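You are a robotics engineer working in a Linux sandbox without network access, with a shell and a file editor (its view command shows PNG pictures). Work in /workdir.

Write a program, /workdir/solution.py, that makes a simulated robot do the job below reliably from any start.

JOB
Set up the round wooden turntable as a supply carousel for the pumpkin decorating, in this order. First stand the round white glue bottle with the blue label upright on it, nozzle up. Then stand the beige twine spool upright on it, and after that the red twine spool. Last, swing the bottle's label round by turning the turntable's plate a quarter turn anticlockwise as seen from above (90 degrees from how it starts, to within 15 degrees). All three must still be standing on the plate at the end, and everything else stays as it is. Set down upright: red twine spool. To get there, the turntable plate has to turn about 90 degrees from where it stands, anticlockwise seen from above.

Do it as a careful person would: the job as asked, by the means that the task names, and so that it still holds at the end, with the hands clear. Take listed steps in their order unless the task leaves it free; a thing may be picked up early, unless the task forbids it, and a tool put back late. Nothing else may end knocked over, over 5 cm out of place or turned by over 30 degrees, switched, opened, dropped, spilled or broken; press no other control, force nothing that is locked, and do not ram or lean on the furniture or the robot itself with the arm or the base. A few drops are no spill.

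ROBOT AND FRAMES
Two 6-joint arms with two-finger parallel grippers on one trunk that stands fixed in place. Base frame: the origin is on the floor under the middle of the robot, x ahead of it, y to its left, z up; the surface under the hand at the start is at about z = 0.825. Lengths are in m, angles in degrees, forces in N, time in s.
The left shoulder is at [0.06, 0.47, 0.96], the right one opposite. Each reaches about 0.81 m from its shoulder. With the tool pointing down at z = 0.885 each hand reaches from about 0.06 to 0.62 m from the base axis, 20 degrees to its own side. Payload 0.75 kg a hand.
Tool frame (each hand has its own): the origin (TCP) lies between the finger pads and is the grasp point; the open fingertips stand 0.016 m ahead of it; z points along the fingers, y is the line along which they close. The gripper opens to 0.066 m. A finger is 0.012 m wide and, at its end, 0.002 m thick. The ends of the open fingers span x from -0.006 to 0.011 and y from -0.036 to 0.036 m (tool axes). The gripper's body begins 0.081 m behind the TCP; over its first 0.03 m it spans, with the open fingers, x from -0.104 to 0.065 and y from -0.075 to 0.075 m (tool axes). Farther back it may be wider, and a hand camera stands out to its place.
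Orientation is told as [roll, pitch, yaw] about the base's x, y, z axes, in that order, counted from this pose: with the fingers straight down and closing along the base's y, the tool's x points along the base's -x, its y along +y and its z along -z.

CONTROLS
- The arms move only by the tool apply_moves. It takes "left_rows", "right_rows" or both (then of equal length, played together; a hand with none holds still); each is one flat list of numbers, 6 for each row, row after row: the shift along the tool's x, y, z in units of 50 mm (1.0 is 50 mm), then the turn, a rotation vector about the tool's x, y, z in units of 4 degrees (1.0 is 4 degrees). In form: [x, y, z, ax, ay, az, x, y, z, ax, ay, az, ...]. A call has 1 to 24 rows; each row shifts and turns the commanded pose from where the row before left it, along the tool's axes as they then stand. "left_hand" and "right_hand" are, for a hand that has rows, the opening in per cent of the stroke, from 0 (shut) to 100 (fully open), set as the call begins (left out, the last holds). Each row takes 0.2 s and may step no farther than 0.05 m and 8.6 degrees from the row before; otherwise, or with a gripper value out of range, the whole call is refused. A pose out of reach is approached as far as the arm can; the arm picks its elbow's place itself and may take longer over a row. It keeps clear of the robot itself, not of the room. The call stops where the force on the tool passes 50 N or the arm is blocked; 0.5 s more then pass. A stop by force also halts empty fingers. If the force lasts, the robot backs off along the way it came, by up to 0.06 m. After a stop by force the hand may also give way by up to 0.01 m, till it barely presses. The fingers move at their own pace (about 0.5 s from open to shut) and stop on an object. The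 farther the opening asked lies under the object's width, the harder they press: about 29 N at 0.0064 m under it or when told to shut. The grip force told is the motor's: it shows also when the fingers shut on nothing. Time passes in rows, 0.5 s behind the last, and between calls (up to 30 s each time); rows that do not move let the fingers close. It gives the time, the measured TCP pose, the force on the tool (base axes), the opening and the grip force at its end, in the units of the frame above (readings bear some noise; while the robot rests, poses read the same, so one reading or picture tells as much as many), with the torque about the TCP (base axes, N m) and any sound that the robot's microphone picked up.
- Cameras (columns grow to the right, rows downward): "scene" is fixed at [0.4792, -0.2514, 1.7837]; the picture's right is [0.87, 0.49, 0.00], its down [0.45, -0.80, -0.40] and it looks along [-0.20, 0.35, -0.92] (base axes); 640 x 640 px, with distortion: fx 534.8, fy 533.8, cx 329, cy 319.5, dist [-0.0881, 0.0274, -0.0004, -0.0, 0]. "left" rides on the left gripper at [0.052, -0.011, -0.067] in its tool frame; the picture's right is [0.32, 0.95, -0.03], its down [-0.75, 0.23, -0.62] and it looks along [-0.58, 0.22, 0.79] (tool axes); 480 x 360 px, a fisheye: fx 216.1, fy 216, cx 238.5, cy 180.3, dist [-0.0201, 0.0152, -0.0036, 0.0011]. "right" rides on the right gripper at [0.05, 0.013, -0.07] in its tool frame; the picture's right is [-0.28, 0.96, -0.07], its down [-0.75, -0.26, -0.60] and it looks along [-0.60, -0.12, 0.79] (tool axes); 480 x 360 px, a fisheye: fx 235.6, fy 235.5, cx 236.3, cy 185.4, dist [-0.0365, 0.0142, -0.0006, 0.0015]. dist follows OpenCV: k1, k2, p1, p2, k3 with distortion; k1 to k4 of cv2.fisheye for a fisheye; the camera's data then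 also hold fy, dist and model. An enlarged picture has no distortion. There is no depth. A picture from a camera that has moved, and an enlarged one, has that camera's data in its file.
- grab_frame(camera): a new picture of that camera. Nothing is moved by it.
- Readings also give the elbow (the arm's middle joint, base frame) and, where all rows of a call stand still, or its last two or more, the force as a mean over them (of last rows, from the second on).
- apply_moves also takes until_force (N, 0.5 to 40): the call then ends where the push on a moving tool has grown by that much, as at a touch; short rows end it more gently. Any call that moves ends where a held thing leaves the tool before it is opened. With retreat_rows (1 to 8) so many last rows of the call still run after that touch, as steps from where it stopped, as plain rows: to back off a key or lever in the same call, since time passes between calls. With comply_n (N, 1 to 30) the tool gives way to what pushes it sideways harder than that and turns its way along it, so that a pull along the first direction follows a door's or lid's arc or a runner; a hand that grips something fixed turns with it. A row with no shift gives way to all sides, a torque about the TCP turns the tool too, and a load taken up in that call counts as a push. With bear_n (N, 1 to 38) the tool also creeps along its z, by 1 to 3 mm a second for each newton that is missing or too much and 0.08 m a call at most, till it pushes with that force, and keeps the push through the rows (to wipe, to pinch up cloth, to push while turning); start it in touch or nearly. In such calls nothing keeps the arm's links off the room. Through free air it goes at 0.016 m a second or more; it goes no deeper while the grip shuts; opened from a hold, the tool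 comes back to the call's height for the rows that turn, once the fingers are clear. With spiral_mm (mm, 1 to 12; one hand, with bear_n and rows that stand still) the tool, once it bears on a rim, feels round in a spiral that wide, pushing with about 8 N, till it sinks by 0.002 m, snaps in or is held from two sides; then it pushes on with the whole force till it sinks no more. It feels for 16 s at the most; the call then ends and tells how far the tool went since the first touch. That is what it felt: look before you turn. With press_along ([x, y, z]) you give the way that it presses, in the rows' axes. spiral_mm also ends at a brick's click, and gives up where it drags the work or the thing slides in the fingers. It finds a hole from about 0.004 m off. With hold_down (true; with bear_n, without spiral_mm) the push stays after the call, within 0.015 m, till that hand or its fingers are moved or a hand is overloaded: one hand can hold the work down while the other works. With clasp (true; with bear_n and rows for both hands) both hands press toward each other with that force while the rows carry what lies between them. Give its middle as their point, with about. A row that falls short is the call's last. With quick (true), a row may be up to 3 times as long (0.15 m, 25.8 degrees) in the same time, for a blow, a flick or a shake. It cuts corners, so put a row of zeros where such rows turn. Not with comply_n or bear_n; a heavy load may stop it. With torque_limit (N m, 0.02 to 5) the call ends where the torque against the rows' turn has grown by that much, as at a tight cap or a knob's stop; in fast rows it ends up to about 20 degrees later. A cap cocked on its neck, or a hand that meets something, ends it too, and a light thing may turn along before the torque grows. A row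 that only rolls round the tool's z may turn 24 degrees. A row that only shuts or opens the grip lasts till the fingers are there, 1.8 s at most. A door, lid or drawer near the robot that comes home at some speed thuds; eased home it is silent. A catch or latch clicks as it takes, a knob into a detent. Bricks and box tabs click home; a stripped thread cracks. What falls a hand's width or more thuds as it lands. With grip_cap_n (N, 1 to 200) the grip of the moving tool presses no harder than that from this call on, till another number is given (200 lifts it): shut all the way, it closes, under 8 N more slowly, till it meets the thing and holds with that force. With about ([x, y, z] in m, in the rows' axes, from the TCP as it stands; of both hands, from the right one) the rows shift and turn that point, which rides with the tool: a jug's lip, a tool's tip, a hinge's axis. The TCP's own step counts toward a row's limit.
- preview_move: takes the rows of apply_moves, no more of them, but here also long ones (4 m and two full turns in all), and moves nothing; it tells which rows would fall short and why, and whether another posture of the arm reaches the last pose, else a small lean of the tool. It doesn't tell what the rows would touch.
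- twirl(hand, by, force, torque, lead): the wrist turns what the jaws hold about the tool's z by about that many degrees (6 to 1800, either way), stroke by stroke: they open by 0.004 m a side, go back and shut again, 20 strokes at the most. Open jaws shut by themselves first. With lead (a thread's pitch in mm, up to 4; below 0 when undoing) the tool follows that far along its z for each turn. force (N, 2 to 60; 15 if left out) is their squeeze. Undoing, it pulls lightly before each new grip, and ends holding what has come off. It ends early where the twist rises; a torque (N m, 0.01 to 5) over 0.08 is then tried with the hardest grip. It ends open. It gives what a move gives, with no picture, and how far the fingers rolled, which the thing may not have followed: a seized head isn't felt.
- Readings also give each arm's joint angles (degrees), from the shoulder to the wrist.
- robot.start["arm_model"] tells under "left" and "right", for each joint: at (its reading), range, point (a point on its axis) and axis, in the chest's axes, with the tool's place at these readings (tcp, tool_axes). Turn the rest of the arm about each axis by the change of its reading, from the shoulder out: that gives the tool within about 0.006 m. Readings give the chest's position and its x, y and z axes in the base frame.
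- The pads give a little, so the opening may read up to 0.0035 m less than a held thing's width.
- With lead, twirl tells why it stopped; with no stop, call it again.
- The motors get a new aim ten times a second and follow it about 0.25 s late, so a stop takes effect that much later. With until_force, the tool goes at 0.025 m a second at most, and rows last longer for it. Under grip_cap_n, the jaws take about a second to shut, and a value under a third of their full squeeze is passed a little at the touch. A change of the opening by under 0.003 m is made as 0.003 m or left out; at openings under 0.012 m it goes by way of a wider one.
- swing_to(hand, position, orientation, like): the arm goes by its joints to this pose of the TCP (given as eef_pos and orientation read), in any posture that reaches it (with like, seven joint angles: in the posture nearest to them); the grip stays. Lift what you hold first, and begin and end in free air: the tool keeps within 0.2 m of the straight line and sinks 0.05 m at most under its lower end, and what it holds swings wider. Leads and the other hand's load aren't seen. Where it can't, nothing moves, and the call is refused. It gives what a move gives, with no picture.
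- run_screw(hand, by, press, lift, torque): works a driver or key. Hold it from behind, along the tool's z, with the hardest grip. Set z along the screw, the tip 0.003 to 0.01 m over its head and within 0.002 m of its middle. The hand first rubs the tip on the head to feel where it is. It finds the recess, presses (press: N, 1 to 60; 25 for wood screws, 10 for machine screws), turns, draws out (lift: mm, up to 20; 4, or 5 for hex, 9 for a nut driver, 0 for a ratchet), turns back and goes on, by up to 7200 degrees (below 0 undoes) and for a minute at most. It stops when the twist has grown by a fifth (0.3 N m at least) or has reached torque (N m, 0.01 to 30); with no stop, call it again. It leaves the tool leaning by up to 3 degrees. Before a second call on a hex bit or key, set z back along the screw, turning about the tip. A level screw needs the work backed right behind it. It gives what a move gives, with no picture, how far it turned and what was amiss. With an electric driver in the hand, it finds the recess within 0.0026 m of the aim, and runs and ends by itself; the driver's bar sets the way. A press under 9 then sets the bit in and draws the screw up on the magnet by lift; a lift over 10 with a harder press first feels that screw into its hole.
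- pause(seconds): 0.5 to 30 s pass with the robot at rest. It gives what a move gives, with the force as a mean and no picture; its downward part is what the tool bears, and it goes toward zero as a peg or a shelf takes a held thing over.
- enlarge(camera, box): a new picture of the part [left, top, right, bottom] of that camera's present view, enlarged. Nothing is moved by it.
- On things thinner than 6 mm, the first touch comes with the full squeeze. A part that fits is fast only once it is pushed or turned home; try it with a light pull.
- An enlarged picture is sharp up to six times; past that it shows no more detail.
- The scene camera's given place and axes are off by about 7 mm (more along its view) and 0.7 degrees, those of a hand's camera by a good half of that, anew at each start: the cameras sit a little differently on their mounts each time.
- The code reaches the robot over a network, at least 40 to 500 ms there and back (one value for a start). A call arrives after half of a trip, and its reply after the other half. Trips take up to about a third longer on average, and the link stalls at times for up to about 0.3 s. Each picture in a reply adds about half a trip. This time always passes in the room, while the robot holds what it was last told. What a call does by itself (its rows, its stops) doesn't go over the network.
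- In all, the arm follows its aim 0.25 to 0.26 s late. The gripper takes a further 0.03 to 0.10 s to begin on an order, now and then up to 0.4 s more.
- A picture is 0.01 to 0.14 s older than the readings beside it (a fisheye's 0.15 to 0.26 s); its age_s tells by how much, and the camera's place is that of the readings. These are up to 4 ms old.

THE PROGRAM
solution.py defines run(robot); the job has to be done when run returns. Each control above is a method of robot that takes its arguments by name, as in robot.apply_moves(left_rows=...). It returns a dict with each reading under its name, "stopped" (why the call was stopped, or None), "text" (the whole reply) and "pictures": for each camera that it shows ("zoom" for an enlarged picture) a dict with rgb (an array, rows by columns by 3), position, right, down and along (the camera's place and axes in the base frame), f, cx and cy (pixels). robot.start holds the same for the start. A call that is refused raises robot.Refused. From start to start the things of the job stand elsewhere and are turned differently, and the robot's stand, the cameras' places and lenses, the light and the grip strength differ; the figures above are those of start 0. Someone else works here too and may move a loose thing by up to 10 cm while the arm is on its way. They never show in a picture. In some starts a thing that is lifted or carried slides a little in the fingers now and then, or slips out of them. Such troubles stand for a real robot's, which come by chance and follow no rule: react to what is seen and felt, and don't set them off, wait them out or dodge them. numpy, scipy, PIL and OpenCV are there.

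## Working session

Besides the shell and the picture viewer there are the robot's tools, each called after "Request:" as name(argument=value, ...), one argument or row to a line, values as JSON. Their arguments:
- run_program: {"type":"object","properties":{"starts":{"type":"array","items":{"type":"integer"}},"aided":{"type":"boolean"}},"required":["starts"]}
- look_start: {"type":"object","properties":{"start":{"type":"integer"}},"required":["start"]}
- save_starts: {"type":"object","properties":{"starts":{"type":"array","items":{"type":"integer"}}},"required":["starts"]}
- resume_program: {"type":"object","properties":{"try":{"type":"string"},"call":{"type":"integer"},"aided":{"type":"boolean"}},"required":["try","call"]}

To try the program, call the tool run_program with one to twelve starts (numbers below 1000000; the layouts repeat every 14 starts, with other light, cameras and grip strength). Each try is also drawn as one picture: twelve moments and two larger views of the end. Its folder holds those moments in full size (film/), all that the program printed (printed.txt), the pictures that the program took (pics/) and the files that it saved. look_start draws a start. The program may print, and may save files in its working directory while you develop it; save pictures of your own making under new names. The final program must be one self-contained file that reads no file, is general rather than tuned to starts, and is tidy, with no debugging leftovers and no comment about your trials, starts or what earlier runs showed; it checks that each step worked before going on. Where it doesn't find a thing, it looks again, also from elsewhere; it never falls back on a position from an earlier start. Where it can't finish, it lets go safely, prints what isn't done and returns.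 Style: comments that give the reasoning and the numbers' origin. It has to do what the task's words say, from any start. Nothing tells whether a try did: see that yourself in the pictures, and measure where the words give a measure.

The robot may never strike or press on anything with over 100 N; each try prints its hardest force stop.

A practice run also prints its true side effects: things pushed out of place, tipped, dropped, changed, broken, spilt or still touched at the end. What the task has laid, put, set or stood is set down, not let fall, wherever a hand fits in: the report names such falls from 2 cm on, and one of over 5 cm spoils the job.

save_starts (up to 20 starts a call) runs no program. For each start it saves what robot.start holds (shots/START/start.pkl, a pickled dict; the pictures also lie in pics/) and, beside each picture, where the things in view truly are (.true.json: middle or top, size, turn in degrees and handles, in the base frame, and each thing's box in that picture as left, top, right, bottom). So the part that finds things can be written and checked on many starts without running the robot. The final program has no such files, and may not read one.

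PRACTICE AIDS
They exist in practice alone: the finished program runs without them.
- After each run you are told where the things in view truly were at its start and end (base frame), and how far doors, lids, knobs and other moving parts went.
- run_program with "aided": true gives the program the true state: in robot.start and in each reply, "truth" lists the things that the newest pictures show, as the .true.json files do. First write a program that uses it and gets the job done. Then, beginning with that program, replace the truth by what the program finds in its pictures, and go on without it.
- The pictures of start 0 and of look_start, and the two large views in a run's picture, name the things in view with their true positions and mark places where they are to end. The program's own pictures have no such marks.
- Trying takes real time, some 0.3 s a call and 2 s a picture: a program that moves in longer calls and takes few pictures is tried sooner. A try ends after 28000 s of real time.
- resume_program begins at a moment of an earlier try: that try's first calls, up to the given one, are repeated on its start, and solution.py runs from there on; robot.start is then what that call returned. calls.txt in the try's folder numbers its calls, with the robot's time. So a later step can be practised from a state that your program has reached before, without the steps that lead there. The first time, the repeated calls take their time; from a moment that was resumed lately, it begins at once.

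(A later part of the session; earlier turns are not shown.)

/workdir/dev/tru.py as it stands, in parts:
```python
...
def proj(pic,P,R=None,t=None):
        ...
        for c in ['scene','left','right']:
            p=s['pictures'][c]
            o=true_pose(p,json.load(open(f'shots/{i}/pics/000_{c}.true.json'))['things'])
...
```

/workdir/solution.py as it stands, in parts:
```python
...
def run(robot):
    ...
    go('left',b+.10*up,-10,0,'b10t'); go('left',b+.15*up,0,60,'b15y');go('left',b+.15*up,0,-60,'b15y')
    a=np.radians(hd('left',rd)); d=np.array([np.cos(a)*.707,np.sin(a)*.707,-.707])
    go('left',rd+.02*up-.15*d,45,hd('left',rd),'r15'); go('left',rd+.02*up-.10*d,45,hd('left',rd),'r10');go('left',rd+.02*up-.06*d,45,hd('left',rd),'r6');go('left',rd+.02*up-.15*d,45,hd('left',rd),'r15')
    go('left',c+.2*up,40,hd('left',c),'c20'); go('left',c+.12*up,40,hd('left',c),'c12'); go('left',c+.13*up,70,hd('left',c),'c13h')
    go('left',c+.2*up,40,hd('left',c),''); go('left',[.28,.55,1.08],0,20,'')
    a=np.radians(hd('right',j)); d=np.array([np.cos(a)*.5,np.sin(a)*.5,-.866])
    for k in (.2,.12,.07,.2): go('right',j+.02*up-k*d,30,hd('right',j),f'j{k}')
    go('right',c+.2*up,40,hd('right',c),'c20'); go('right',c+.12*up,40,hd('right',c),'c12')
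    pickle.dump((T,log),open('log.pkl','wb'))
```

View /workdir/v/a.png

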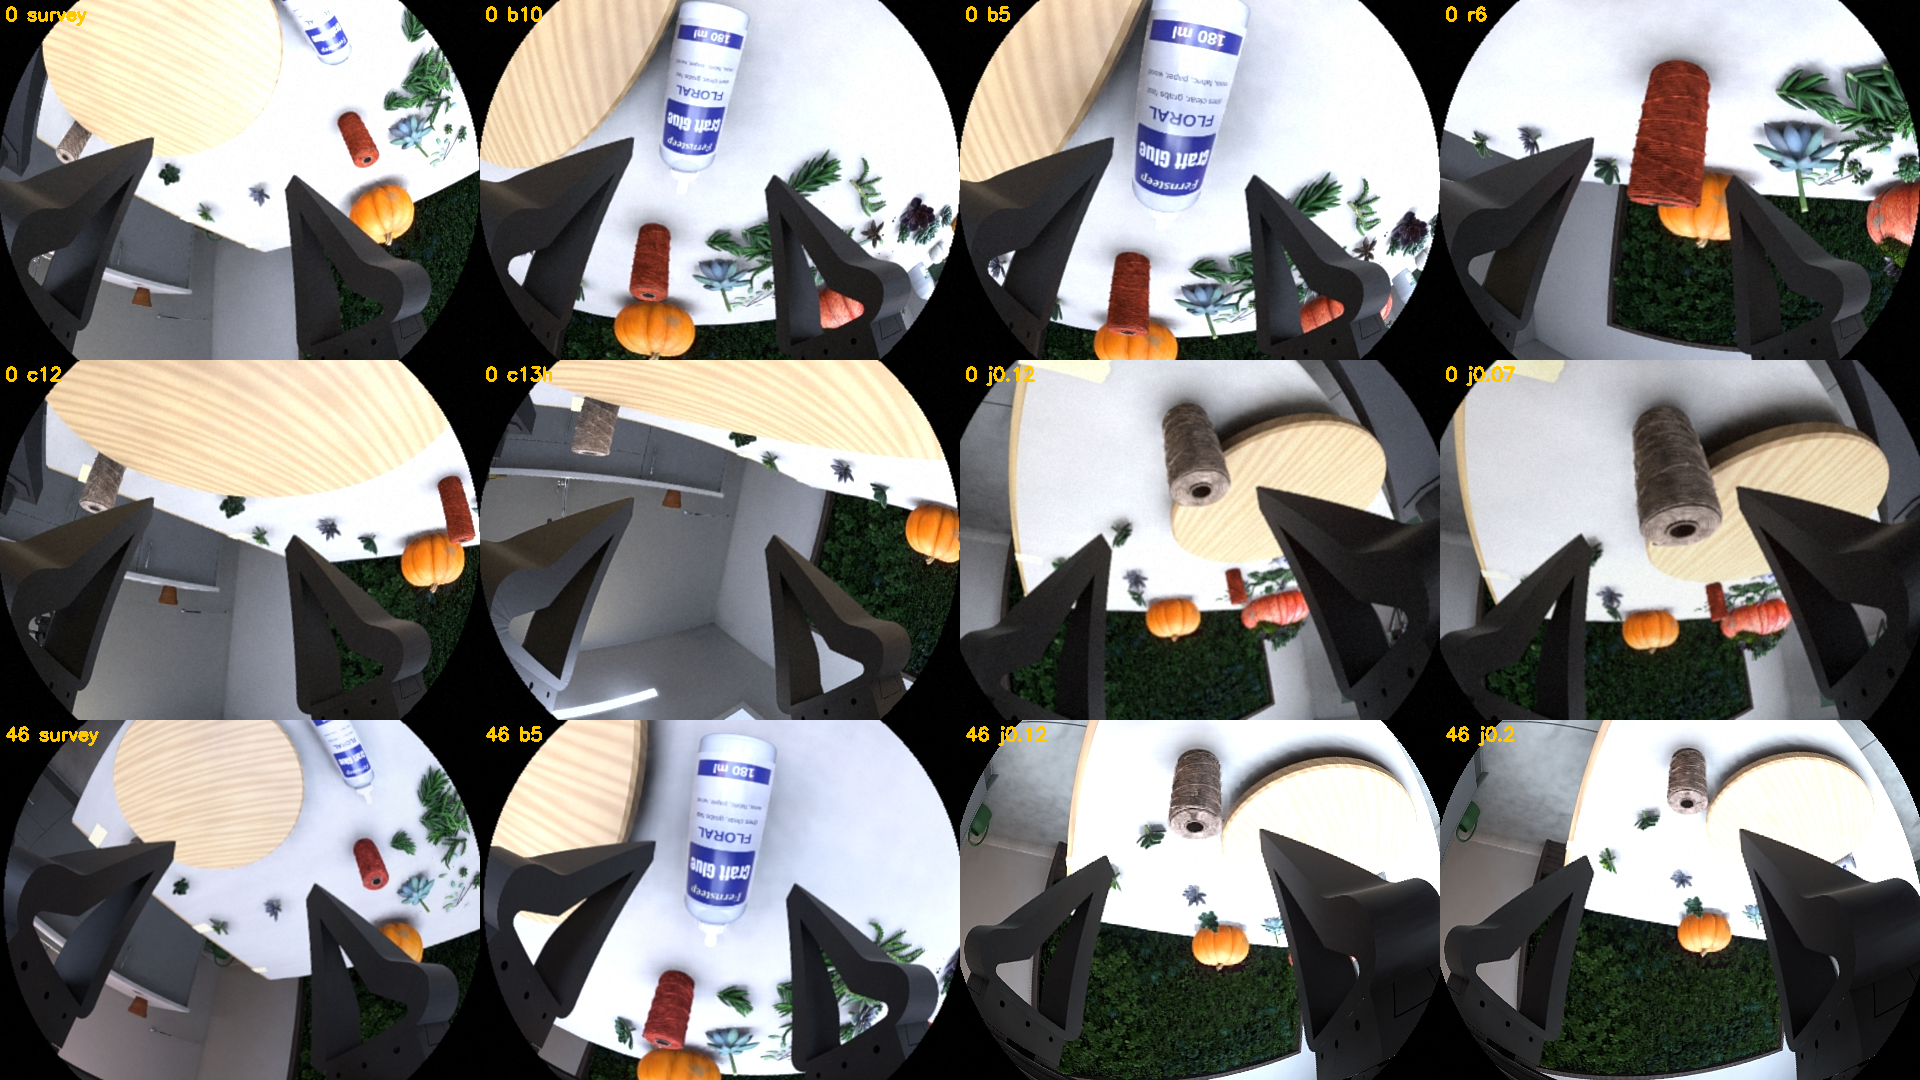

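```bash
cd /workdir && cat > dev/exp1.py <<'EOF'
import numpy as np, pickle, cv2, sys
from tru import *
np.set_printoptions(precision=1,suppress=True,linewidth=170)
UP=np.array([0,0,1.])
def unit(v): return v/np.linalg.norm(v,axis=-1,keepdims=True)
def outline(foot,a,r,L,eye,n=48):
    u=unit(np.cross(a,[0.3,0.5,0.8])); v=np.cross(a,u)
    ph=np.arange(n)*2*np.pi/n; N=np.outer(np.cos(ph),u)+np.outer(np.sin(ph),v); P=[];T=[]
    for c,s in((foot,-1),(foot+L*a,1)):
        p=c+r*N; k=(((eye-p)*N).sum(1)>0)!=(s*a@(eye-c)>0); P.append(p[k]);T.append(np.cross(a,N[k]))
    e=eye-foot; e=e-a*(e@a); d=np.linalg.norm(e)
    if d>r and L>r:
        for s in(-1,1):
            nn=e/d*r/d+s*np.cross(a,e/d)*np.sqrt(1-(r/d)**2)
            P.append(foot+r*nn+np.outer(np.linspace(.1,.9,14)*L,a));T.append(np.tile(a,(14,1)))
    P=np.vstack(P);T=np.vstack(T);M=unit(np.cross(T,P-eye)); M*=np.sign(((P-foot-a*L/2)*M).sum(1))[:,None]
    return P,M
def fit(pic,T,piv,draw=None):
    rgb=cv2.GaussianBlur(pic['rgb'].astype(np.float32),(0,0),0.7)
    b=rgb[...,2]; k=(b>np.percentile(b,85))&(rgb.max(2)<252); paper=np.median(rgb[k],0) if k.sum()>500 else np.array([255.]*3)
    c=rgb/paper; R_,G,B=c.transpose(2,0,1); warm=(R_-B)/(R_+B+.05); hue=(G-B)/np.maximum(R_-B,.01)
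    maps={'turntable':(warm>.06)&(G>.5)&(hue>.35)&(warm<.45),'red twine spool':(warm>.3)&(hue<.3),'jute twine spool':(warm>.04)&(G<.7)&(warm<.3)&(G>.12)}
    R0=np.array([pic['right'],pic['down'],pic['along']]).T; t0=np.array(pic['position']); x=np.zeros(6)
    def pose(x):
        E=Ro.from_rotvec(x[:3]).as_matrix(); return E@R0, piv+E@(t0-piv)+x[3:]
    for w in (30,20,10,5,3):
        R,t=pose(x); obs=[]
        for n,m in maps.items():
            o=T[n]
            if n=='turntable':
                r=o['size'][0]/2**.5; P,M=outline(np.array(o['top'])-UP*.118*r,UP,r,.118*r,t,96)
            else: P,M=outline(np.array(o['centre'])-UP*o['size'][2]/2,UP,(o['size'][0]+o['size'][1])/4,o['size'][2],t,24)
            s=np.arange(-w-3,w+3.1,.5); dist=np.linalg.norm(P-t,axis=1)
            Q=P[:,None]+M[:,None]*(s[None]*dist[:,None]/pic['f'])[...,None]
            uv=proj(pic,Q.reshape(-1,3),R,t).reshape(len(P),-1,2).astype(np.float32)
            ins=cv2.remap(m.astype(np.float32),uv[...,0],uv[...,1],1); col=cv2.remap(c.astype(np.float32),uv[...,0],uv[...,1],1)
            g=np.linalg.norm(col[:,7:-5]-col[:,5:-7],axis=2)*np.clip(ins[:,:-12]-ins[:,12:],0,1)*(col[:,12:].min(2)>.3)
            j=g.argmax(1); ok=g.max(1)>.03
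            q=Q[np.arange(len(P)),j+6]; nn=M-unit(q-t)*(M*unit(q-t)).sum(1)[:,None]
            obs.append((P[ok],unit(nn[ok])@R,uv[np.arange(len(P)),j+6][ok]))
        P=np.vstack([o[0] for o in obs]);Nn=np.vstack([o[1] for o in obs])
        def res(x):
            R,t=pose(x); return np.r_[(unit((P-t)@R)*Nn).sum(1)*pic['f'],x[:3]/.08,x[3:]/.01]
        sol=least_squares(res,x,loss='cauchy',f_scale=max(w/5,.7),x_scale=.01); x=sol.x
    sd=np.sqrt(np.diag(np.linalg.inv(sol.jac.T@sol.jac+np.eye(6))))
    return x,np.median(abs(sol.fun)),[len(o[0]) for o in obs],sd,pose(x)
if __name__=='__main__':
  for s in sys.argv[1:]:
    T,log=pickle.load(open(f'runs/005_start{s}/log.pkl','rb')); print('start',s)
    for tag,cam,pic,rd in log:
        hand=cam in('left','right')
        piv=np.array(rd[cam+'_eef_pos']) if hand else pic['position']
        x,e,n,sd,_=fit(pic,T,piv)
        if hand:
            q=rd[cam+'_joint angles']; H=Ro.from_euler('z',-q[0] if cam=='left' else q[0],degrees=True).as_matrix()
            Rt=Ro.from_euler('xyz',rd[cam+'_orientation'],degrees=True).as_matrix()@D
        else: H=Rt=np.eye(3)
        print(f'{tag:7s}{cam[0]} arm',np.degrees(x[:3])@H,'tool',np.degrees(x[:3])@Rt,'mm',x[3:]@H*1000,round(e,2),n,round(sd[3:].max()*1000,1))
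EOF
python3 dev/exp1.py 0 2 9
```

```text
start 0
park   s arm [ 0.3 -1.2 -0.2] tool [ 0.3 -1.2 -0.2] mm [-19.3 -13.5 -14.9] 0.52 [90, 52, 50] 11.7
park   z arm [ 1.6 -1.7 -0.8] tool [ 1.6 -1.7 -0.8] mm [-33.4 -31.3 -29.5] 0.55 [87, 52, 39] 8.4
survey l arm [ 4.8  1.3 -2.8] tool [-3.2  2.5  4. ] mm [-7.7 -4.7 -7.9] 0.48 [38, 52, 33] 1.7
b15    l arm [ 3.4  2.5 -3.3] tool [-4.2  0.7  3.3] mm [-6.3 -3.9  0.7] 0.41 [32, 52, 0] 3.8
b10    l arm [ 2.8  3.2 -4. ] tool [-4.   1.5  4. ] mm [-4.5 -2.   1.7] 0.43 [25, 44, 0] 4.4
b5     l arm [ 2.   2.9 -4.6] tool [-3.1  1.7  4.6] mm [-3.6 -0.3 -0.2] 0.29 [5, 37, 0] 8.0
b10up  l arm [ 2.6  3.4 -4.2] tool [-4.1  1.8  4. ] mm [-3.5 -1.1  1.2] 0.42 [10, 42, 0] 8.6
b10t   l arm [ 0.8  6.2 -4.5] tool [-4.1  5.3  3.8] mm [ 2.6  3.  13.8] 0.36 [14, 46, 0] 6.9
b15y   l arm [ 2.6  1.  -3.3] tool [-1.2 -2.7  3.1] mm [-3.4 -4.  -3.3] 0.41 [24, 39, 0] 1.4
b15y   l arm [ 0.3 -0.2 -4.3] tool [-0.6  0.1  4.3] mm [ -5.1   3.6 -23.7] 0.48 [37, 0, 11] 3.3
r15    l arm [ 4.3  7.5 -6.1] tool [0.9 7.5 7.4] mm [10.  -1.8 -0.2] 0.42 [15, 47, 0] 5.1
r10    l arm [3.5 9.3 3.4] tool [-4.8  9.3 -0. ] mm [ 12.  -14.5  -1. ] 0.39 [0, 44, 0] 29.7
r6     l arm [ 4.1  3.9 -0.6] tool [-2.6  3.9  3.3] mm [  4.   -9.1 -12.5] 0.18 [0, 35, 0] 3.8
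r15    l arm [ 4.2  9.1 -6.4] tool [1.3 9.1 7.5] mm [13.6 -1.1  1.8] 0.36 [14, 50, 0] 4.8
c20    l arm [ 4.7  2.1 -3.7] tool [-1.5  2.   5.8] mm [ -2.6   1.5 -10.5] 0.44 [52, 52, 33] 1.7
c12    l arm [ 4.7  2.  -4.3] tool [-0.9  2.   6.3] mm [ -2.3  -0.6 -10.4] 0.42 [50, 49, 24] 1.5
c13h   l arm [ 7.5 -0.2  6.7] tool [-9.  -0.1  4.3] mm [-29.5 -38.8 -13.7] 0.61 [48, 2, 33] 3.6
j0.2   r arm [-2.2  1.7 -1.2] tool [ 2.5  1.7 -0.1] mm [  2.   -4.9 -15.3] 0.5 [63, 52, 35] 2.7
j0.12  r arm [-2.4  2.1 -0.5] tool [ 2.3  2.1 -0.7] mm [  1.8  -1.9 -10.8] 0.5 [56, 52, 38] 1.7
j0.07  r arm [-1.9  2.7 -0.1] tool [ 1.7  2.7 -0.9] mm [ 6.2 -2.  -9.8] 0.49 [49, 38, 41] 0.8
j0.2   r arm [-2.3  2.  -1.2] tool [ 2.6  2.  -0. ] mm [  2.2  -4.3 -13. ] 0.5 [59, 52, 36] 2.5
c20    r arm [-2.1  2.  -1.3] tool [ 2.5  2.  -0.3] mm [ -0.2   0.2 -13.8] 0.37 [48, 52, 0] 4.1
c12    r arm [-1.8  2.2 -0.4] tool [ 1.6  2.2 -0.8] mm [ -0.2   0.2 -12.9] 0.39 [48, 52, 0] 3.9
start 2
park   s arm [-1.  -0.3 -1.3] tool [-1.  -0.3 -1.3] mm [-1.4 27.1 24.9] 0.4 [0, 36, 6] 18.0
park   z arm [-1.5 -0.3  0.1] tool [-1.5 -0.3  0.1] mm [ 7.5 36.6  4. ] 0.48 [1, 45, 7] 15.2
b10    l arm [-5.4  5.  -1.6] tool [1.4 7.2 1.8] mm [-1.8 12.1  7.6] 0.42 [20, 48, 0] 3.0
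b5     l arm [-3.2  2.4 -0.4] tool [1.2 3.8 0.6] mm [-1.   7.6 -3.4] 0.27 [4, 27, 0] 6.3
b10up  l arm [-5.2  4.8 -1.4] tool [1.4 6.9 1.5] mm [-0.7 11.6  6.9] 0.45 [24, 49, 0] 3.0
r15    l arm [-2.  -3.3  0.8] tool [ 1.  -3.3 -1.9] mm [ -6.5   6.4 -13.7] 0.72 [30, 50, 0] 2.3
r10    l arm [-3.2  6.   1.2] tool [ 1.5  6.  -3.1] mm [11.6  7.1  1.2] 0.42 [19, 44, 0] 2.4
r6     l arm [-3.2  6.2  0.8] tool [ 1.8  6.2 -2.7] mm [11.3  7.3 -2.9] 0.43 [10, 36, 0] 2.0
r15    l arm [-0.9 -4.9  2.1] tool [-0.8 -4.9 -2.2] mm [-12.6   0.1 -14.5] 0.55 [30, 50, 0] 2.5
c20    l arm [-2.6  0.7  0.3] tool [ 1.8  0.7 -1.9] mm [-0.1  5.6 -4. ] 0.35 [50, 10, 35] 2.6
c12    l arm [-2.9  0.3  1.2] tool [ 1.6  0.3 -2.7] mm [-2.2  7.6 -3.1] 0.37 [54, 0, 26] 5.6
c13h   l arm [-2.5 -0.5  4.9] tool [-3.5 -0.5 -4.2] mm [-10.3  12.9  -2.3] 0.44 [46, 0, 17] 13.7
j0.2   r arm [-1.3 -2.3  0.9] tool [ 0.7 -2.3 -1.4] mm [-0.5  1.6 -6.2] 0.46 [73, 32, 37] 2.1
j0.12  r arm [-1.3 -1.8  0.9] tool [ 0.7 -1.8 -1.4] mm [ 1.5  1.3 -3.2] 0.47 [63, 20, 38] 2.0
j0.07  r arm [-1.2 -1.2  1.1] tool [ 0.5 -1.2 -1.6] mm [ 5.2  0.6 -0.4] 0.43 [53, 18, 40] 1.0
j0.2   r arm [-1.3 -2.3  0.9] tool [ 0.7 -2.3 -1.4] mm [-0.   1.3 -6.8] 0.39 [71, 34, 38] 2.1
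c20    r arm [-1.6 -2.1  0.8] tool [ 0.8 -2.1 -1.6] mm [-0.1  1.9 -1.8] 0.31 [46, 46, 0] 3.9
c12    r arm [-1.2 -1.1  1.1] tool [ 0.2 -1.1 -1.6] mm [ 5.7 -0.3 -0.6] 0.13 [52, 37, 0] 3.1
start 9
park   s arm [ 0.  -0.  -0.7] tool [ 0.  -0.  -0.7] mm [-13.7  -1.4 -11.9] 0.56 [87, 52, 47] 9.2
park   z arm [ 0.7 -0.7 -0.7] tool [ 0.7 -0.7 -0.7] mm [-24.9 -13.3 -12.8] 0.7 [87, 52, 50] 9.0
survey l arm [-2.2 -3.9  2.4] tool [ 0.3 -4.3 -2.6] mm [ 3.  -6.5  6.3] 0.42 [55, 50, 46] 1.7
b15    l arm [-1.7 -3.4  2.6] tool [ 3.1 -2.2 -2.5] mm [-1.8 -6.4  3.7] 0.42 [31, 45, 0] 3.8
b10    l arm [-2.2 -4.1  3. ] tool [ 3.8 -2.7 -3. ] mm [-2.6 -4.7  0.3] 0.42 [23, 40, 0] 4.5
b5     l arm [-2.5 -4.4  3.4] tool [ 4.2 -2.8 -3.4] mm [-1.7 -4.1 -1.4] 0.34 [16, 35, 0] 4.0
b10up  l arm [-2.5 -3.9  3. ] tool [ 4.1 -2.3 -2.9] mm [-2.6 -4.1  1.4] 0.16 [21, 37, 0] 3.5
b10t   l arm [-2.  -3.7  2.9] tool [ 3.8 -2.5 -2.2] mm [-2.1 -4.5 -0.3] 0.44 [24, 40, 0] 4.1
b15y   l arm [-1.2 -3.2  2.4] tool [ 3.3  1.1 -2.3] mm [ -5.5 -10.1   2.7] 0.16 [31, 34, 0] 1.5
b15y   l arm [-12.7  10.6 -16.7] tool [15.8  2.4 17.3] mm [ 93.3 -12.7 -15.1] 0.71 [35, 0, 17] 3.6
r15    l arm [-2.4  2.4  1.8] tool [ 0.6  2.4 -3. ] mm [14.1  9.4 19.4] 0.33 [0, 42, 0] 9.4
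r10    l arm [-2.5  5.5  0.9] tool [ 1.2  5.5 -2.4] mm [16.3 10.3 22.7] 0.38 [0, 42, 0] 5.1
r6     l arm [-4.2 11.8  0.7] tool [ 2.6 11.8 -3.4] mm [18.6 11.9 28.9] 0.86 [0, 42, 0] 3.7
r15    l arm [-2.4  2.9  1.8] tool [ 0.6  2.9 -3. ] mm [15.4  9.3 20.1] 0.32 [0, 42, 0] 9.3
c20    l arm [-2.7 -3.7  2.1] tool [ 0.8 -3.7 -3.3] mm [ 2.4 -2.  10.3] 0.38 [44, 40, 44] 2.8
c12    l arm [-2.8 -4.   2.4] tool [ 0.6 -4.  -3.6] mm [ 0.5  1.4 10.9] 0.39 [50, 37, 45] 1.7
c13h   l arm [-1.6 -2.7  4.1] tool [-3.2 -2.7 -2.9] mm [-1.4  4.5 17.9] 0.45 [20, 31, 22] 6.3
j0.2   r arm [-4.8  0.3  5.5] tool [ 1.4  0.3 -7.1] mm [-7.9  2.6 -7.5] 0.48 [68, 52, 45] 1.6
j0.12  r arm [-4.8  0.7  6.3] tool [ 1.1  0.7 -7.9] mm [-7.2  7.  -3.3] 0.52 [55, 51, 43] 1.9
j0.07  r arm [-3.6  1.7  6.8] tool [-0.1  1.7 -7.7] mm [-2.   6.9  2.3] 0.49 [44, 37, 39] 1.0
j0.2   r arm [-4.7  0.2  5.7] tool [ 1.4  0.2 -7.2] mm [-7.8  2.5 -7. ] 0.46 [67, 52, 41] 1.7
c20    r arm [-5.7  0.6  4.3] tool [ 1.8  0.6 -6.9] mm [-7.1  8.9 -5.3] 0.34 [48, 52, 0] 5.3
c12    r arm [-5.   1.3  5. ] tool [ 0.7  1.3 -7. ] mm [-2.7  7.5 -4.2] 0.15 [52, 39, 0] 4.5
```

```bash
cd /workdir && mkdir -p parts && cat > parts/10_base.py <<'EOF'
"""Stand the glue bottle and two twine spools on the turntable, then turn its plate a quarter turn.

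The readings of the hands are degrees off and no height is known beforehand, so one estimate holds
the table's height, the things' places and sizes, and the errors of the cameras and arms. Every
picture refines it through the outlines of the things. Grips and places are chosen by trying
candidates against the arms' reach and the room around them.
"""
import itertools

import cv2
import numpy as np
from scipy.spatial.transform import Rotation

UP = np.array([0.0, 0.0, 1.0])
DEG = np.pi / 180
TOOL_DOWN = np.diag([-1.0, 1.0, -1.0])  # the tool's axes at orientation [0, 0, 0]
STROKE = 0.066                          # the gripper's full opening
TIP = 0.016                             # the fingertips stand this far ahead of the TCP
HANDS = ("left", "right")


class Setback(Exception):
    """A step did not work; it may be tried again after a new look."""


def unit(v):
    return v / np.maximum(np.linalg.norm(v, axis=-1, keepdims=True), 1e-12)


def dot(a, b):
    return np.sum(a * b, axis=-1)


def wrap(angle, period=2 * np.pi):
    return (angle + period / 2) % period - period / 2


def level(heading):
    """The level unit vector(s) with this heading."""
    return np.stack([np.cos(heading), np.sin(heading), np.zeros_like(heading)], axis=-1)


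def heading_of(v):
    return np.arctan2(v[..., 1], v[..., 0])


def turn(vector):
    """The rotation matrix (or a stack of them) for rotation vectors."""
    return Rotation.from_rotvec(vector).as_matrix()


def turn_vector(matrix):
    return Rotation.from_matrix(matrix).as_rotvec()


def about(axis, angles):
    """A stack of rotations about one coordinate axis (0, 1 or 2)."""
    i, j = (axis + 1) % 3, (axis + 2) % 3
    out = np.zeros(np.shape(angles) + (3, 3))
    out[..., axis, axis] = 1
    out[..., i, i] = out[..., j, j] = np.cos(angles)
    out[..., j, i] = np.sin(angles)
    out[..., i, j] = -out[..., j, i]
    return out


def apply(matrices, vectors):
    return np.einsum("...ij,...j->...i", matrices, vectors)


def inverse(matrices):
    return np.swapaxes(matrices, -1, -2)


EOF
cat > parts/20_kin.py <<'EOF'
# ------------------------------------------------------------------------------------ kinematics

class Chain:
    """One arm's joints: waist, shoulder, elbow and a wrist of three axes that meet in a point."""

    USED = [0, 1, 3, 4, 5, 6]  # the third of the seven readings is a fixed joint
    FLANGE = np.array([[0.0, 0, 1], [0, 1, 0], [-1, 0, 0]])  # the tool's z lies along the last link

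    def __init__(self, model, chest):
        points = np.array(model["point"]) + chest
        self.shoulder = points[1]
        self.upper = np.linalg.norm(points[3] - points[1])
        self.fore = np.linalg.norm(points[5] - points[3])
        self.last = np.linalg.norm(np.array(model["tcp"]) + chest - points[5])
        self.range = np.array(model["range"])[self.USED] * DEG
        # The left arm mirrors the right one: its waist and rolls count the other way.
        side = np.sign(model["axis"][0][2])
        self.signs = np.array([side, 1, 1, side, 1, side])
        # The upper arm is cranked: it leans forward by this much at a shoulder reading of zero.
        upper = points[3] - points[1]
        ahead = level(side * model["at"][0] * DEG)
        self.crank = np.arctan2(upper @ ahead, upper[2]) - model["at"][1] * DEG

    def frames(self, joints):
        """The axes of the six links, and the places of elbow, wrist and TCP."""
        q = np.moveaxis(joints * self.signs, -1, 0)
        angles = [q[0], q[1] + self.crank - np.pi / 2, q[2] - self.crank, q[3], q[4], q[5]]
        steps = [about(axis, angle) for axis, angle in zip((2, 1, 1, 0, 1, 0), angles)]
        links = list(itertools.accumulate(steps, np.matmul))
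        elbow = self.shoulder + self.upper * links[1][..., 0]
        wrist = elbow + self.fore * links[2][..., 0]
        return links, elbow, wrist, wrist + self.last * links[5][..., 0]

    def pose(self, joints):
        links, _, _, tcp = self.frames(joints)
        return tcp, links[5] @ self.FLANGE

    def jacobian(self, joints):
        """The tool's shift and turn (rows, base axes) for each joint's turn (columns)."""
        step = 1e-4
        place, axes = self.pose(joints)
        places, turned = self.pose(joints + step * np.eye(6))
        return np.hstack([places - place, turn_vector(turned @ axes.T)]).T / step

    def solve(self, place, axes, near=None):
        """Joints for poses (elbow up) and the angle left to the nearest limit (below 0: no reach).

        Of the wrist's two ways to a pose it takes the one nearer to `near`, or else the less rolled.
        """
        wrist = place - self.last * axes[..., 2] - self.shoulder
        span = np.linalg.norm(wrist, axis=-1)
        cosine = (span ** 2 - self.upper ** 2 - self.fore ** 2) / (2 * self.upper * self.fore)
        bend = np.arccos(np.clip(cosine, -1, 1))
        rise = np.arcsin(wrist[..., 2] / span) + np.arctan2(
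            self.fore * np.sin(bend), self.upper + self.fore * np.cos(bend))
        waist = heading_of(wrist)
        rest = inverse(about(2, waist) @ about(1, bend - rise)) @ axes @ self.FLANGE.T
        ways = []
        for sign in (1, -1):
            roll = np.arctan2(sign * rest[..., 1, 0], -sign * rest[..., 2, 0])
            pitch = sign * np.arccos(np.clip(rest[..., 0, 0], -1, 1))
            end = inverse(about(0, roll) @ about(1, pitch)) @ rest
            ways.append(self.signs * np.stack(
                [waist, np.pi / 2 - rise - self.crank, bend + self.crank, roll, pitch,
                 np.arctan2(end[..., 2, 1], end[..., 1, 1])], axis=-1))
        spare = [np.minimum(q - self.range[:, 0], self.range[:, 1] - q).min(-1) for q in ways]
        near = np.zeros(6) if near is None else near
        cost = [np.abs(q - near)[..., [3, 5]].sum(-1) + 100 * (s < 0) for q, s in zip(ways, spare)]
        first = cost[0] <= cost[1]
        # A straight elbow is a limit as well.
        spare = np.minimum(np.where(first, *spare), np.where(cosine < 1, bend, -1.0))
        return np.where(first[..., None], *ways), spare


EOF
cat > dev/exp2.py <<'EOF'
exec(open('parts/10_base.py').read()+open('parts/20_kin.py').read())
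import pickle,re
np.set_printoptions(precision=2,suppress=True,linewidth=170)
import matplotlib; matplotlib.use('Agg'); import matplotlib.pyplot as plt
fig,ax=plt.subplots(2,3,figsize=(13,6)); ax=ax.ravel()
for s,mk in zip([0,2,9,46],'ox+s'):
    st=pickle.load(open(f'shots/{s}/start.pkl','rb')); T,log=pickle.load(open(f'runs/005_start{s}/log.pkl','rb'))
    ch={h:Chain(st['arm_model'][h],np.array(st['chest position'])) for h in HANDS}
    err=[np.linalg.norm(ch[c].pose(np.array(r[c+'_joint angles'])[Chain.USED]*DEG)[0]-r[c+'_eef_pos']) for t,c,p,r in log if c in HANDS]
    er=[np.linalg.norm(turn_vector(ch[c].pose(np.array(r[c+'_joint angles'])[Chain.USED]*DEG)[1].T@Rotation.from_euler('xyz',r[c+'_orientation'],degrees=True).as_matrix()@TOOL_DOWN))/DEG for t,c,p,r in log if c in HANDS]
    print(s,max(err),max(er),ch['left'].upper,ch['left'].fore,ch['left'].last,ch['left'].crank/DEG)
    cmds=[]
    class Fake:
        start=dict(st,truth=list(T.values())); Refused=KeyError
        def swing_to(self,**k): cmds.append(k); raise KeyError
        def grab_frame(self,camera): return {'pictures':{camera:0}}
        def enlarge(self,**k): return {'pictures':{'zoom':0}}
    g={'print':lambda *a:0}; exec(open(f'runs/005_start{s}/solution.py').read().replace("pickle.dump((T,log),open('log.pkl','wb'))","pass"),g); g['run'](Fake())
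    prev={h:np.array(st[h+'_joint angles'])[Chain.USED] for h in HANDS}
    for k,l in zip(cmds,open(f'runs/005_start{s}/printed.txt')):
        if 'refused' in l: continue
        h=k['hand']; q=np.array(eval(re.findall(r'\[[^\]]*\]',l)[1]))[Chain.USED]
        qc,_=ch[h].solve(np.array(k['position']),Rotation.from_euler('xyz',k['orientation'],degrees=True).as_matrix()@TOOL_DOWN,q*DEG)
        lag=qc/DEG-q; d=q-prev[h]; prev[h]=q
        L,e,w,t=ch[h].frames(q*DEG); a=L[0][:,0]; S=ch[h].shoulder; com=w+.45*(t-w)
        lever=[(com-S)@a,(com-S)@a,(com-e)@a,(com-w)@a,(com-w)@a,(com-w)@a]
        for j in range(6): ax[j].plot(lever[j],lag[j],mk,color='r' if d[j]>.3 else 'b' if d[j]<-.3 else 'gray',ms=4)
for j in range(6): ax[j].set_title(f'joint {j}'); ax[j].grid()
plt.tight_layout(); plt.savefig('v/a.png',dpi=80)
EOF
python3 dev/exp2.py; cat > dev/exp3.py <<'EOF'
from tru import *
rows=[]
for i in range(3):
  row=[]
  s=pickle.load(open(f'shots/{[0,4,7][i]}/start.pkl','rb'))
  for h in ['left','right']:
    p=s['pictures'][h]; R=Ro.from_euler('xyz',s[h+'_orientation'],degrees=True).as_matrix()@D
    for sg in(-1,1):
        P=np.array([[x,sg*y,.016] for x in(-.006,.006) for y in(.033,.036)]+[[0,sg*.033,0]])@R.T+s[h+'_eef_pos']
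        u=proj(p,P); c=u[:4].mean(0)
        M=np.array([[6,0,150-6*c[0]],[0,6,100-6*c[1]]]); im=cv2.warpAffine(p['rgb'][:,:,::-1],M,(300,260),flags=cv2.INTER_CUBIC)
        im=(255*(im/255.)**.6).astype(np.uint8)
        for k,q in enumerate(u): cv2.circle(im,tuple(np.int32(M@np.r_[q,1])),2,[(0,0,255),(0,0,255),(0,255,0),(0,255,0),(255,0,0)][k],-1)
        row.append(im)
  rows.append(np.hstack(row))
cv2.imwrite('v/b.png',np.vstack(rows))
EOF
python3 dev/exp3.py
```

```text
Traceback (most recent call last):
  File "/workdir/dev/exp2.py", line 4, in <module>
    import matplotlib; matplotlib.use('Agg'); import matplotlib.pyplot as plt
    ^^^^^^^^^^^^^^^^^
ModuleNotFoundError: No module named 'matplotlib'
```

View /workdir/v/a.png

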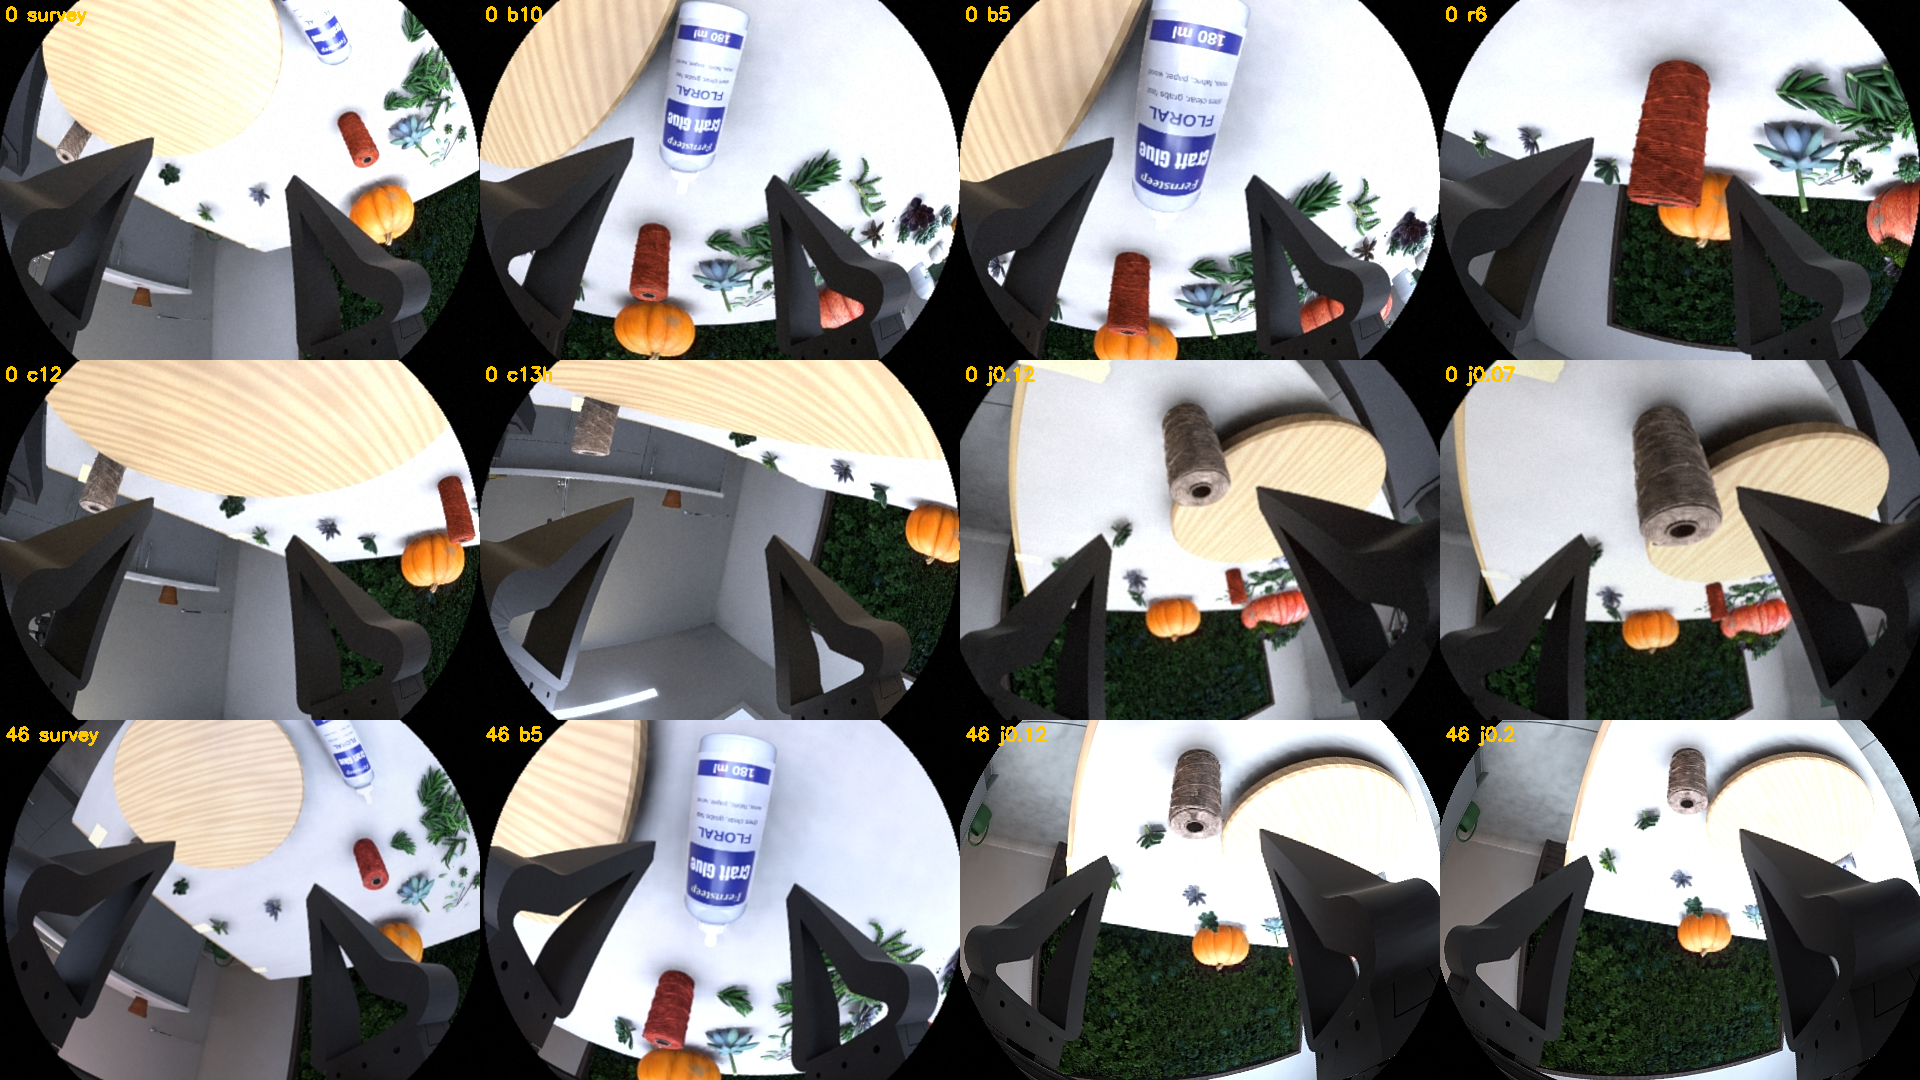

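View /workdir/v/b.png

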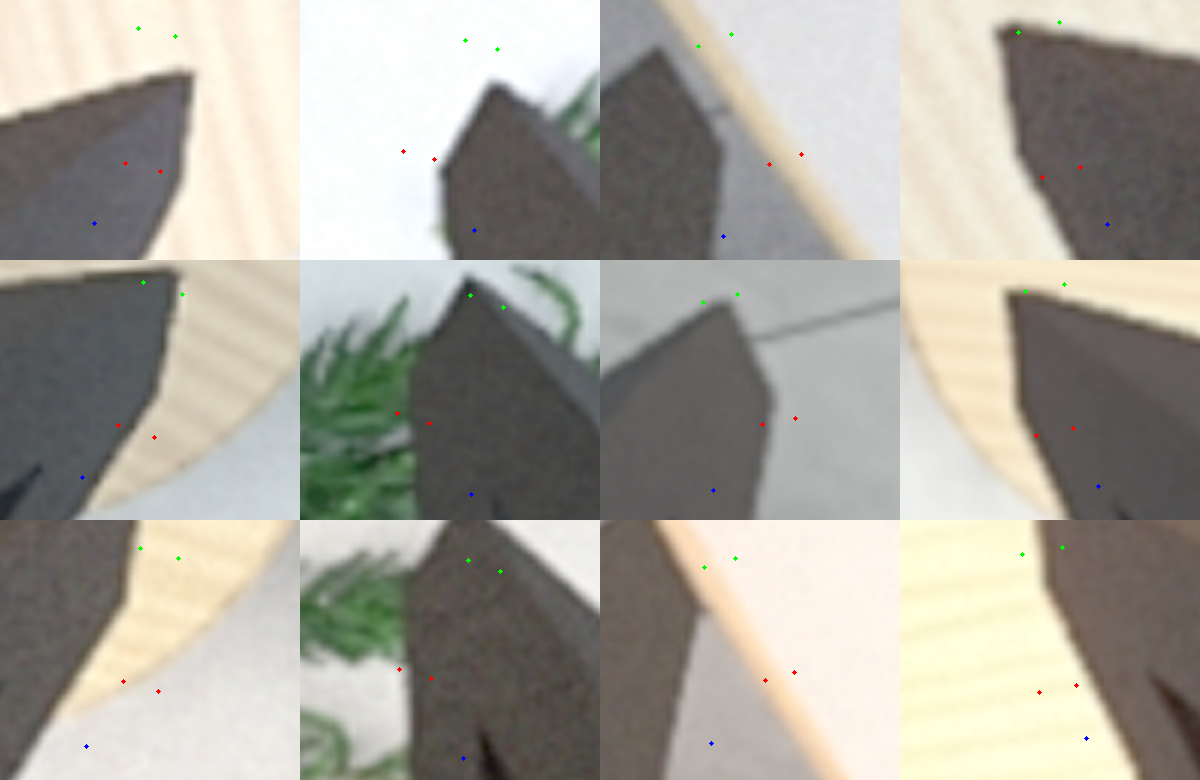

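```bash
cd /workdir && python3 - <<'EOF'
s=open('dev/exp2.py').read()
s=s.replace("import matplotlib; matplotlib.use('Agg'); import matplotlib.pyplot as plt\nfig,ax=plt.subplots(2,3,figsize=(13,6)); ax=ax.ravel()","data=[]")
s=s[:s.index("        for j in range(6): ax[j].plot")]+'''        data.append((s,lever,lag,d,(e-S)@a,(w-e)@a,(t-w)@a))
for j in range(6):
    for sg in (1,-1):
        R=[x for x in data if sg*x[3][j]>1]
        A=np.array([[1,x[4],x[5],x[6]] for x in R]); A=A[:,{1:[0,1,2,3],2:[0,2,3],4:[0,3]}.get(j,[0])]; y=np.array([x[2][j] for x in R])
        c=np.linalg.lstsq(A,y,rcond=None)[0]; r=y-A@c
        print(j,sg,len(y),'mean',round(y.mean(),2),'sd',round(y.std(),2),'coef',c,'res',round(r.std(),2),np.array([r[[x[0]==s for x in R]].mean() for s in (0,2,9,46)]))
'''
open('dev/exp2.py','w').write(s)
EOF
python3 -W ignore dev/exp2.py; cat > dev/exp3.py <<'EOF'
from tru import *
import os
np.set_printoptions(precision=1,suppress=True,linewidth=170)
out=[]
for i in sorted(int(d) for d in os.listdir('shots')):
  s=pickle.load(open(f'shots/{i}/start.pkl','rb'))
  for h in ['left','right']:
    p=s['pictures'][h]; R=Ro.from_euler('xyz',s[h+'_orientation'],degrees=True).as_matrix()@D
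    g=p['rgb'].astype(np.float32).max(2); tips=[]
    for sg in(-1,1):
        u=proj(p,np.array([[.006,sg*.034,.016],[0,sg*.033,-.005]])@R.T+s[h+'_eef_pos']).round().astype(int)
        x0,y0=u[0]-[30,30]; w=g[y0:y0+75,x0:x0+60]
        th=(np.percentile(w,90)+np.percentile(w,10))/2
        n,l=cv2.connectedComponents((w<th).astype(np.uint8)); k=np.bincount(l[l>0]).argmax()
        ys,xs=np.nonzero(l==k); top=ys==ys.min()
        if ys.min()>3 and (ys<ys.min()+6).sum()<150 and np.percentile(w,90)>2.5*np.percentile(w,10): tips.append([x0+xs[ys<=ys.min()+1].max() if sg<0 else x0+xs[ys<=ys.min()+1].min(),y0+ys.min()])
    if len(tips)==2:
        f=lambda x:(proj(p,(np.array([[.006,-.033,.016],[.006,.033,.016]])+x)@R.T+s[h+'_eef_pos'])-tips).ravel()
        o=least_squares(f,np.zeros(3),x_scale=.001)
        if abs(o.fun).max()<3: out.append(np.r_[o.x*1000,abs(o.fun).max()])
out=np.array(out); print(len(out),np.median(out,0),out.mean(0),out.std(0),out.min(0),out.max(0))
EOF
python3 dev/exp3.py
```

```text
0 0.0007041065146085633 0.173985966455811 0.3058391897713569 0.30000466663037095 0.19981281240200788 11.229642112602916
2 0.0008085733778514883 0.14142134726243577 0.30586639240034197 0.30001459964475063 0.1998250234580244 11.222349352108248
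9 0.000988183721251143 0.19999999999999243 0.3058286611813877 0.29994476158119515 0.19980980956899985 11.230152753522061
46 0.0012105043561853447 0.20231106570596052 0.3058319473174769 0.3000051499557966 0.19970903835330037 11.224502606315887
0 1 18 mean 0.12 sd 0.09 coef [0.12] res 0.09 [-0.06 -0.01  0.01  0.07]
0 -1 22 mean -0.17 sd 0.11 coef [-0.17] res 0.11 [ 0.04  0.05 -0.   -0.07]
1 1 49 mean -0.26 sd 0.23 coef [ 0.33 -1.96 -0.99 -0.07] res 0.17 [-0.   -0.07  0.04  0.01]
1 -1 37 mean -1.93 sd 0.59 coef [-0.9  -4.97 -2.3  -1.41] res 0.09 [-0.05  0.07 -0.02 -0.01]
2 1 48 mean 0.08 sd 0.14 coef [0.03 0.03 0.6 ] res 0.14 [ 0.03 -0.08  0.03  0.01]
2 -1 39 mean -0.87 sd 0.38 coef [-0.23 -2.5   0.6 ] res 0.37 [ 0.09 -0.34  0.11  0.06]
3 1 8 mean 0.11 sd 0.46 coef [0.11] res 0.46 [ 0.02   nan  0.04 -0.03]
3 -1 9 mean 0.33 sd 0.88 coef [0.33] res 0.88 [-0.48   nan -0.53  0.41]
4 1 37 mean 0.19 sd 0.27 coef [ 0.27 -1.55] res 0.25 [-0.08  0.19 -0.09 -0.03]
4 -1 49 mean -0.37 sd 0.19 coef [-0.22 -1.68] res 0.16 [-0.01  0.1  -0.04 -0.02]
5 1 12 mean -0.07 sd 0.86 coef [-0.07] res 0.86 [ 0.26  0.06  0.6  -0.53]
5 -1 25 mean -0.05 sd 0.36 coef [-0.05] res 0.36 [ 0.    0.05 -0.   -0.02]
78 [2.1 0.8 0.3 0.6] [2.3 0.2 1.  0.7] [3.8 3.1 5.7 0.5] [-12.5  -7.1 -10.    0. ] [11.3  6.9 25.5  2.6]
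```

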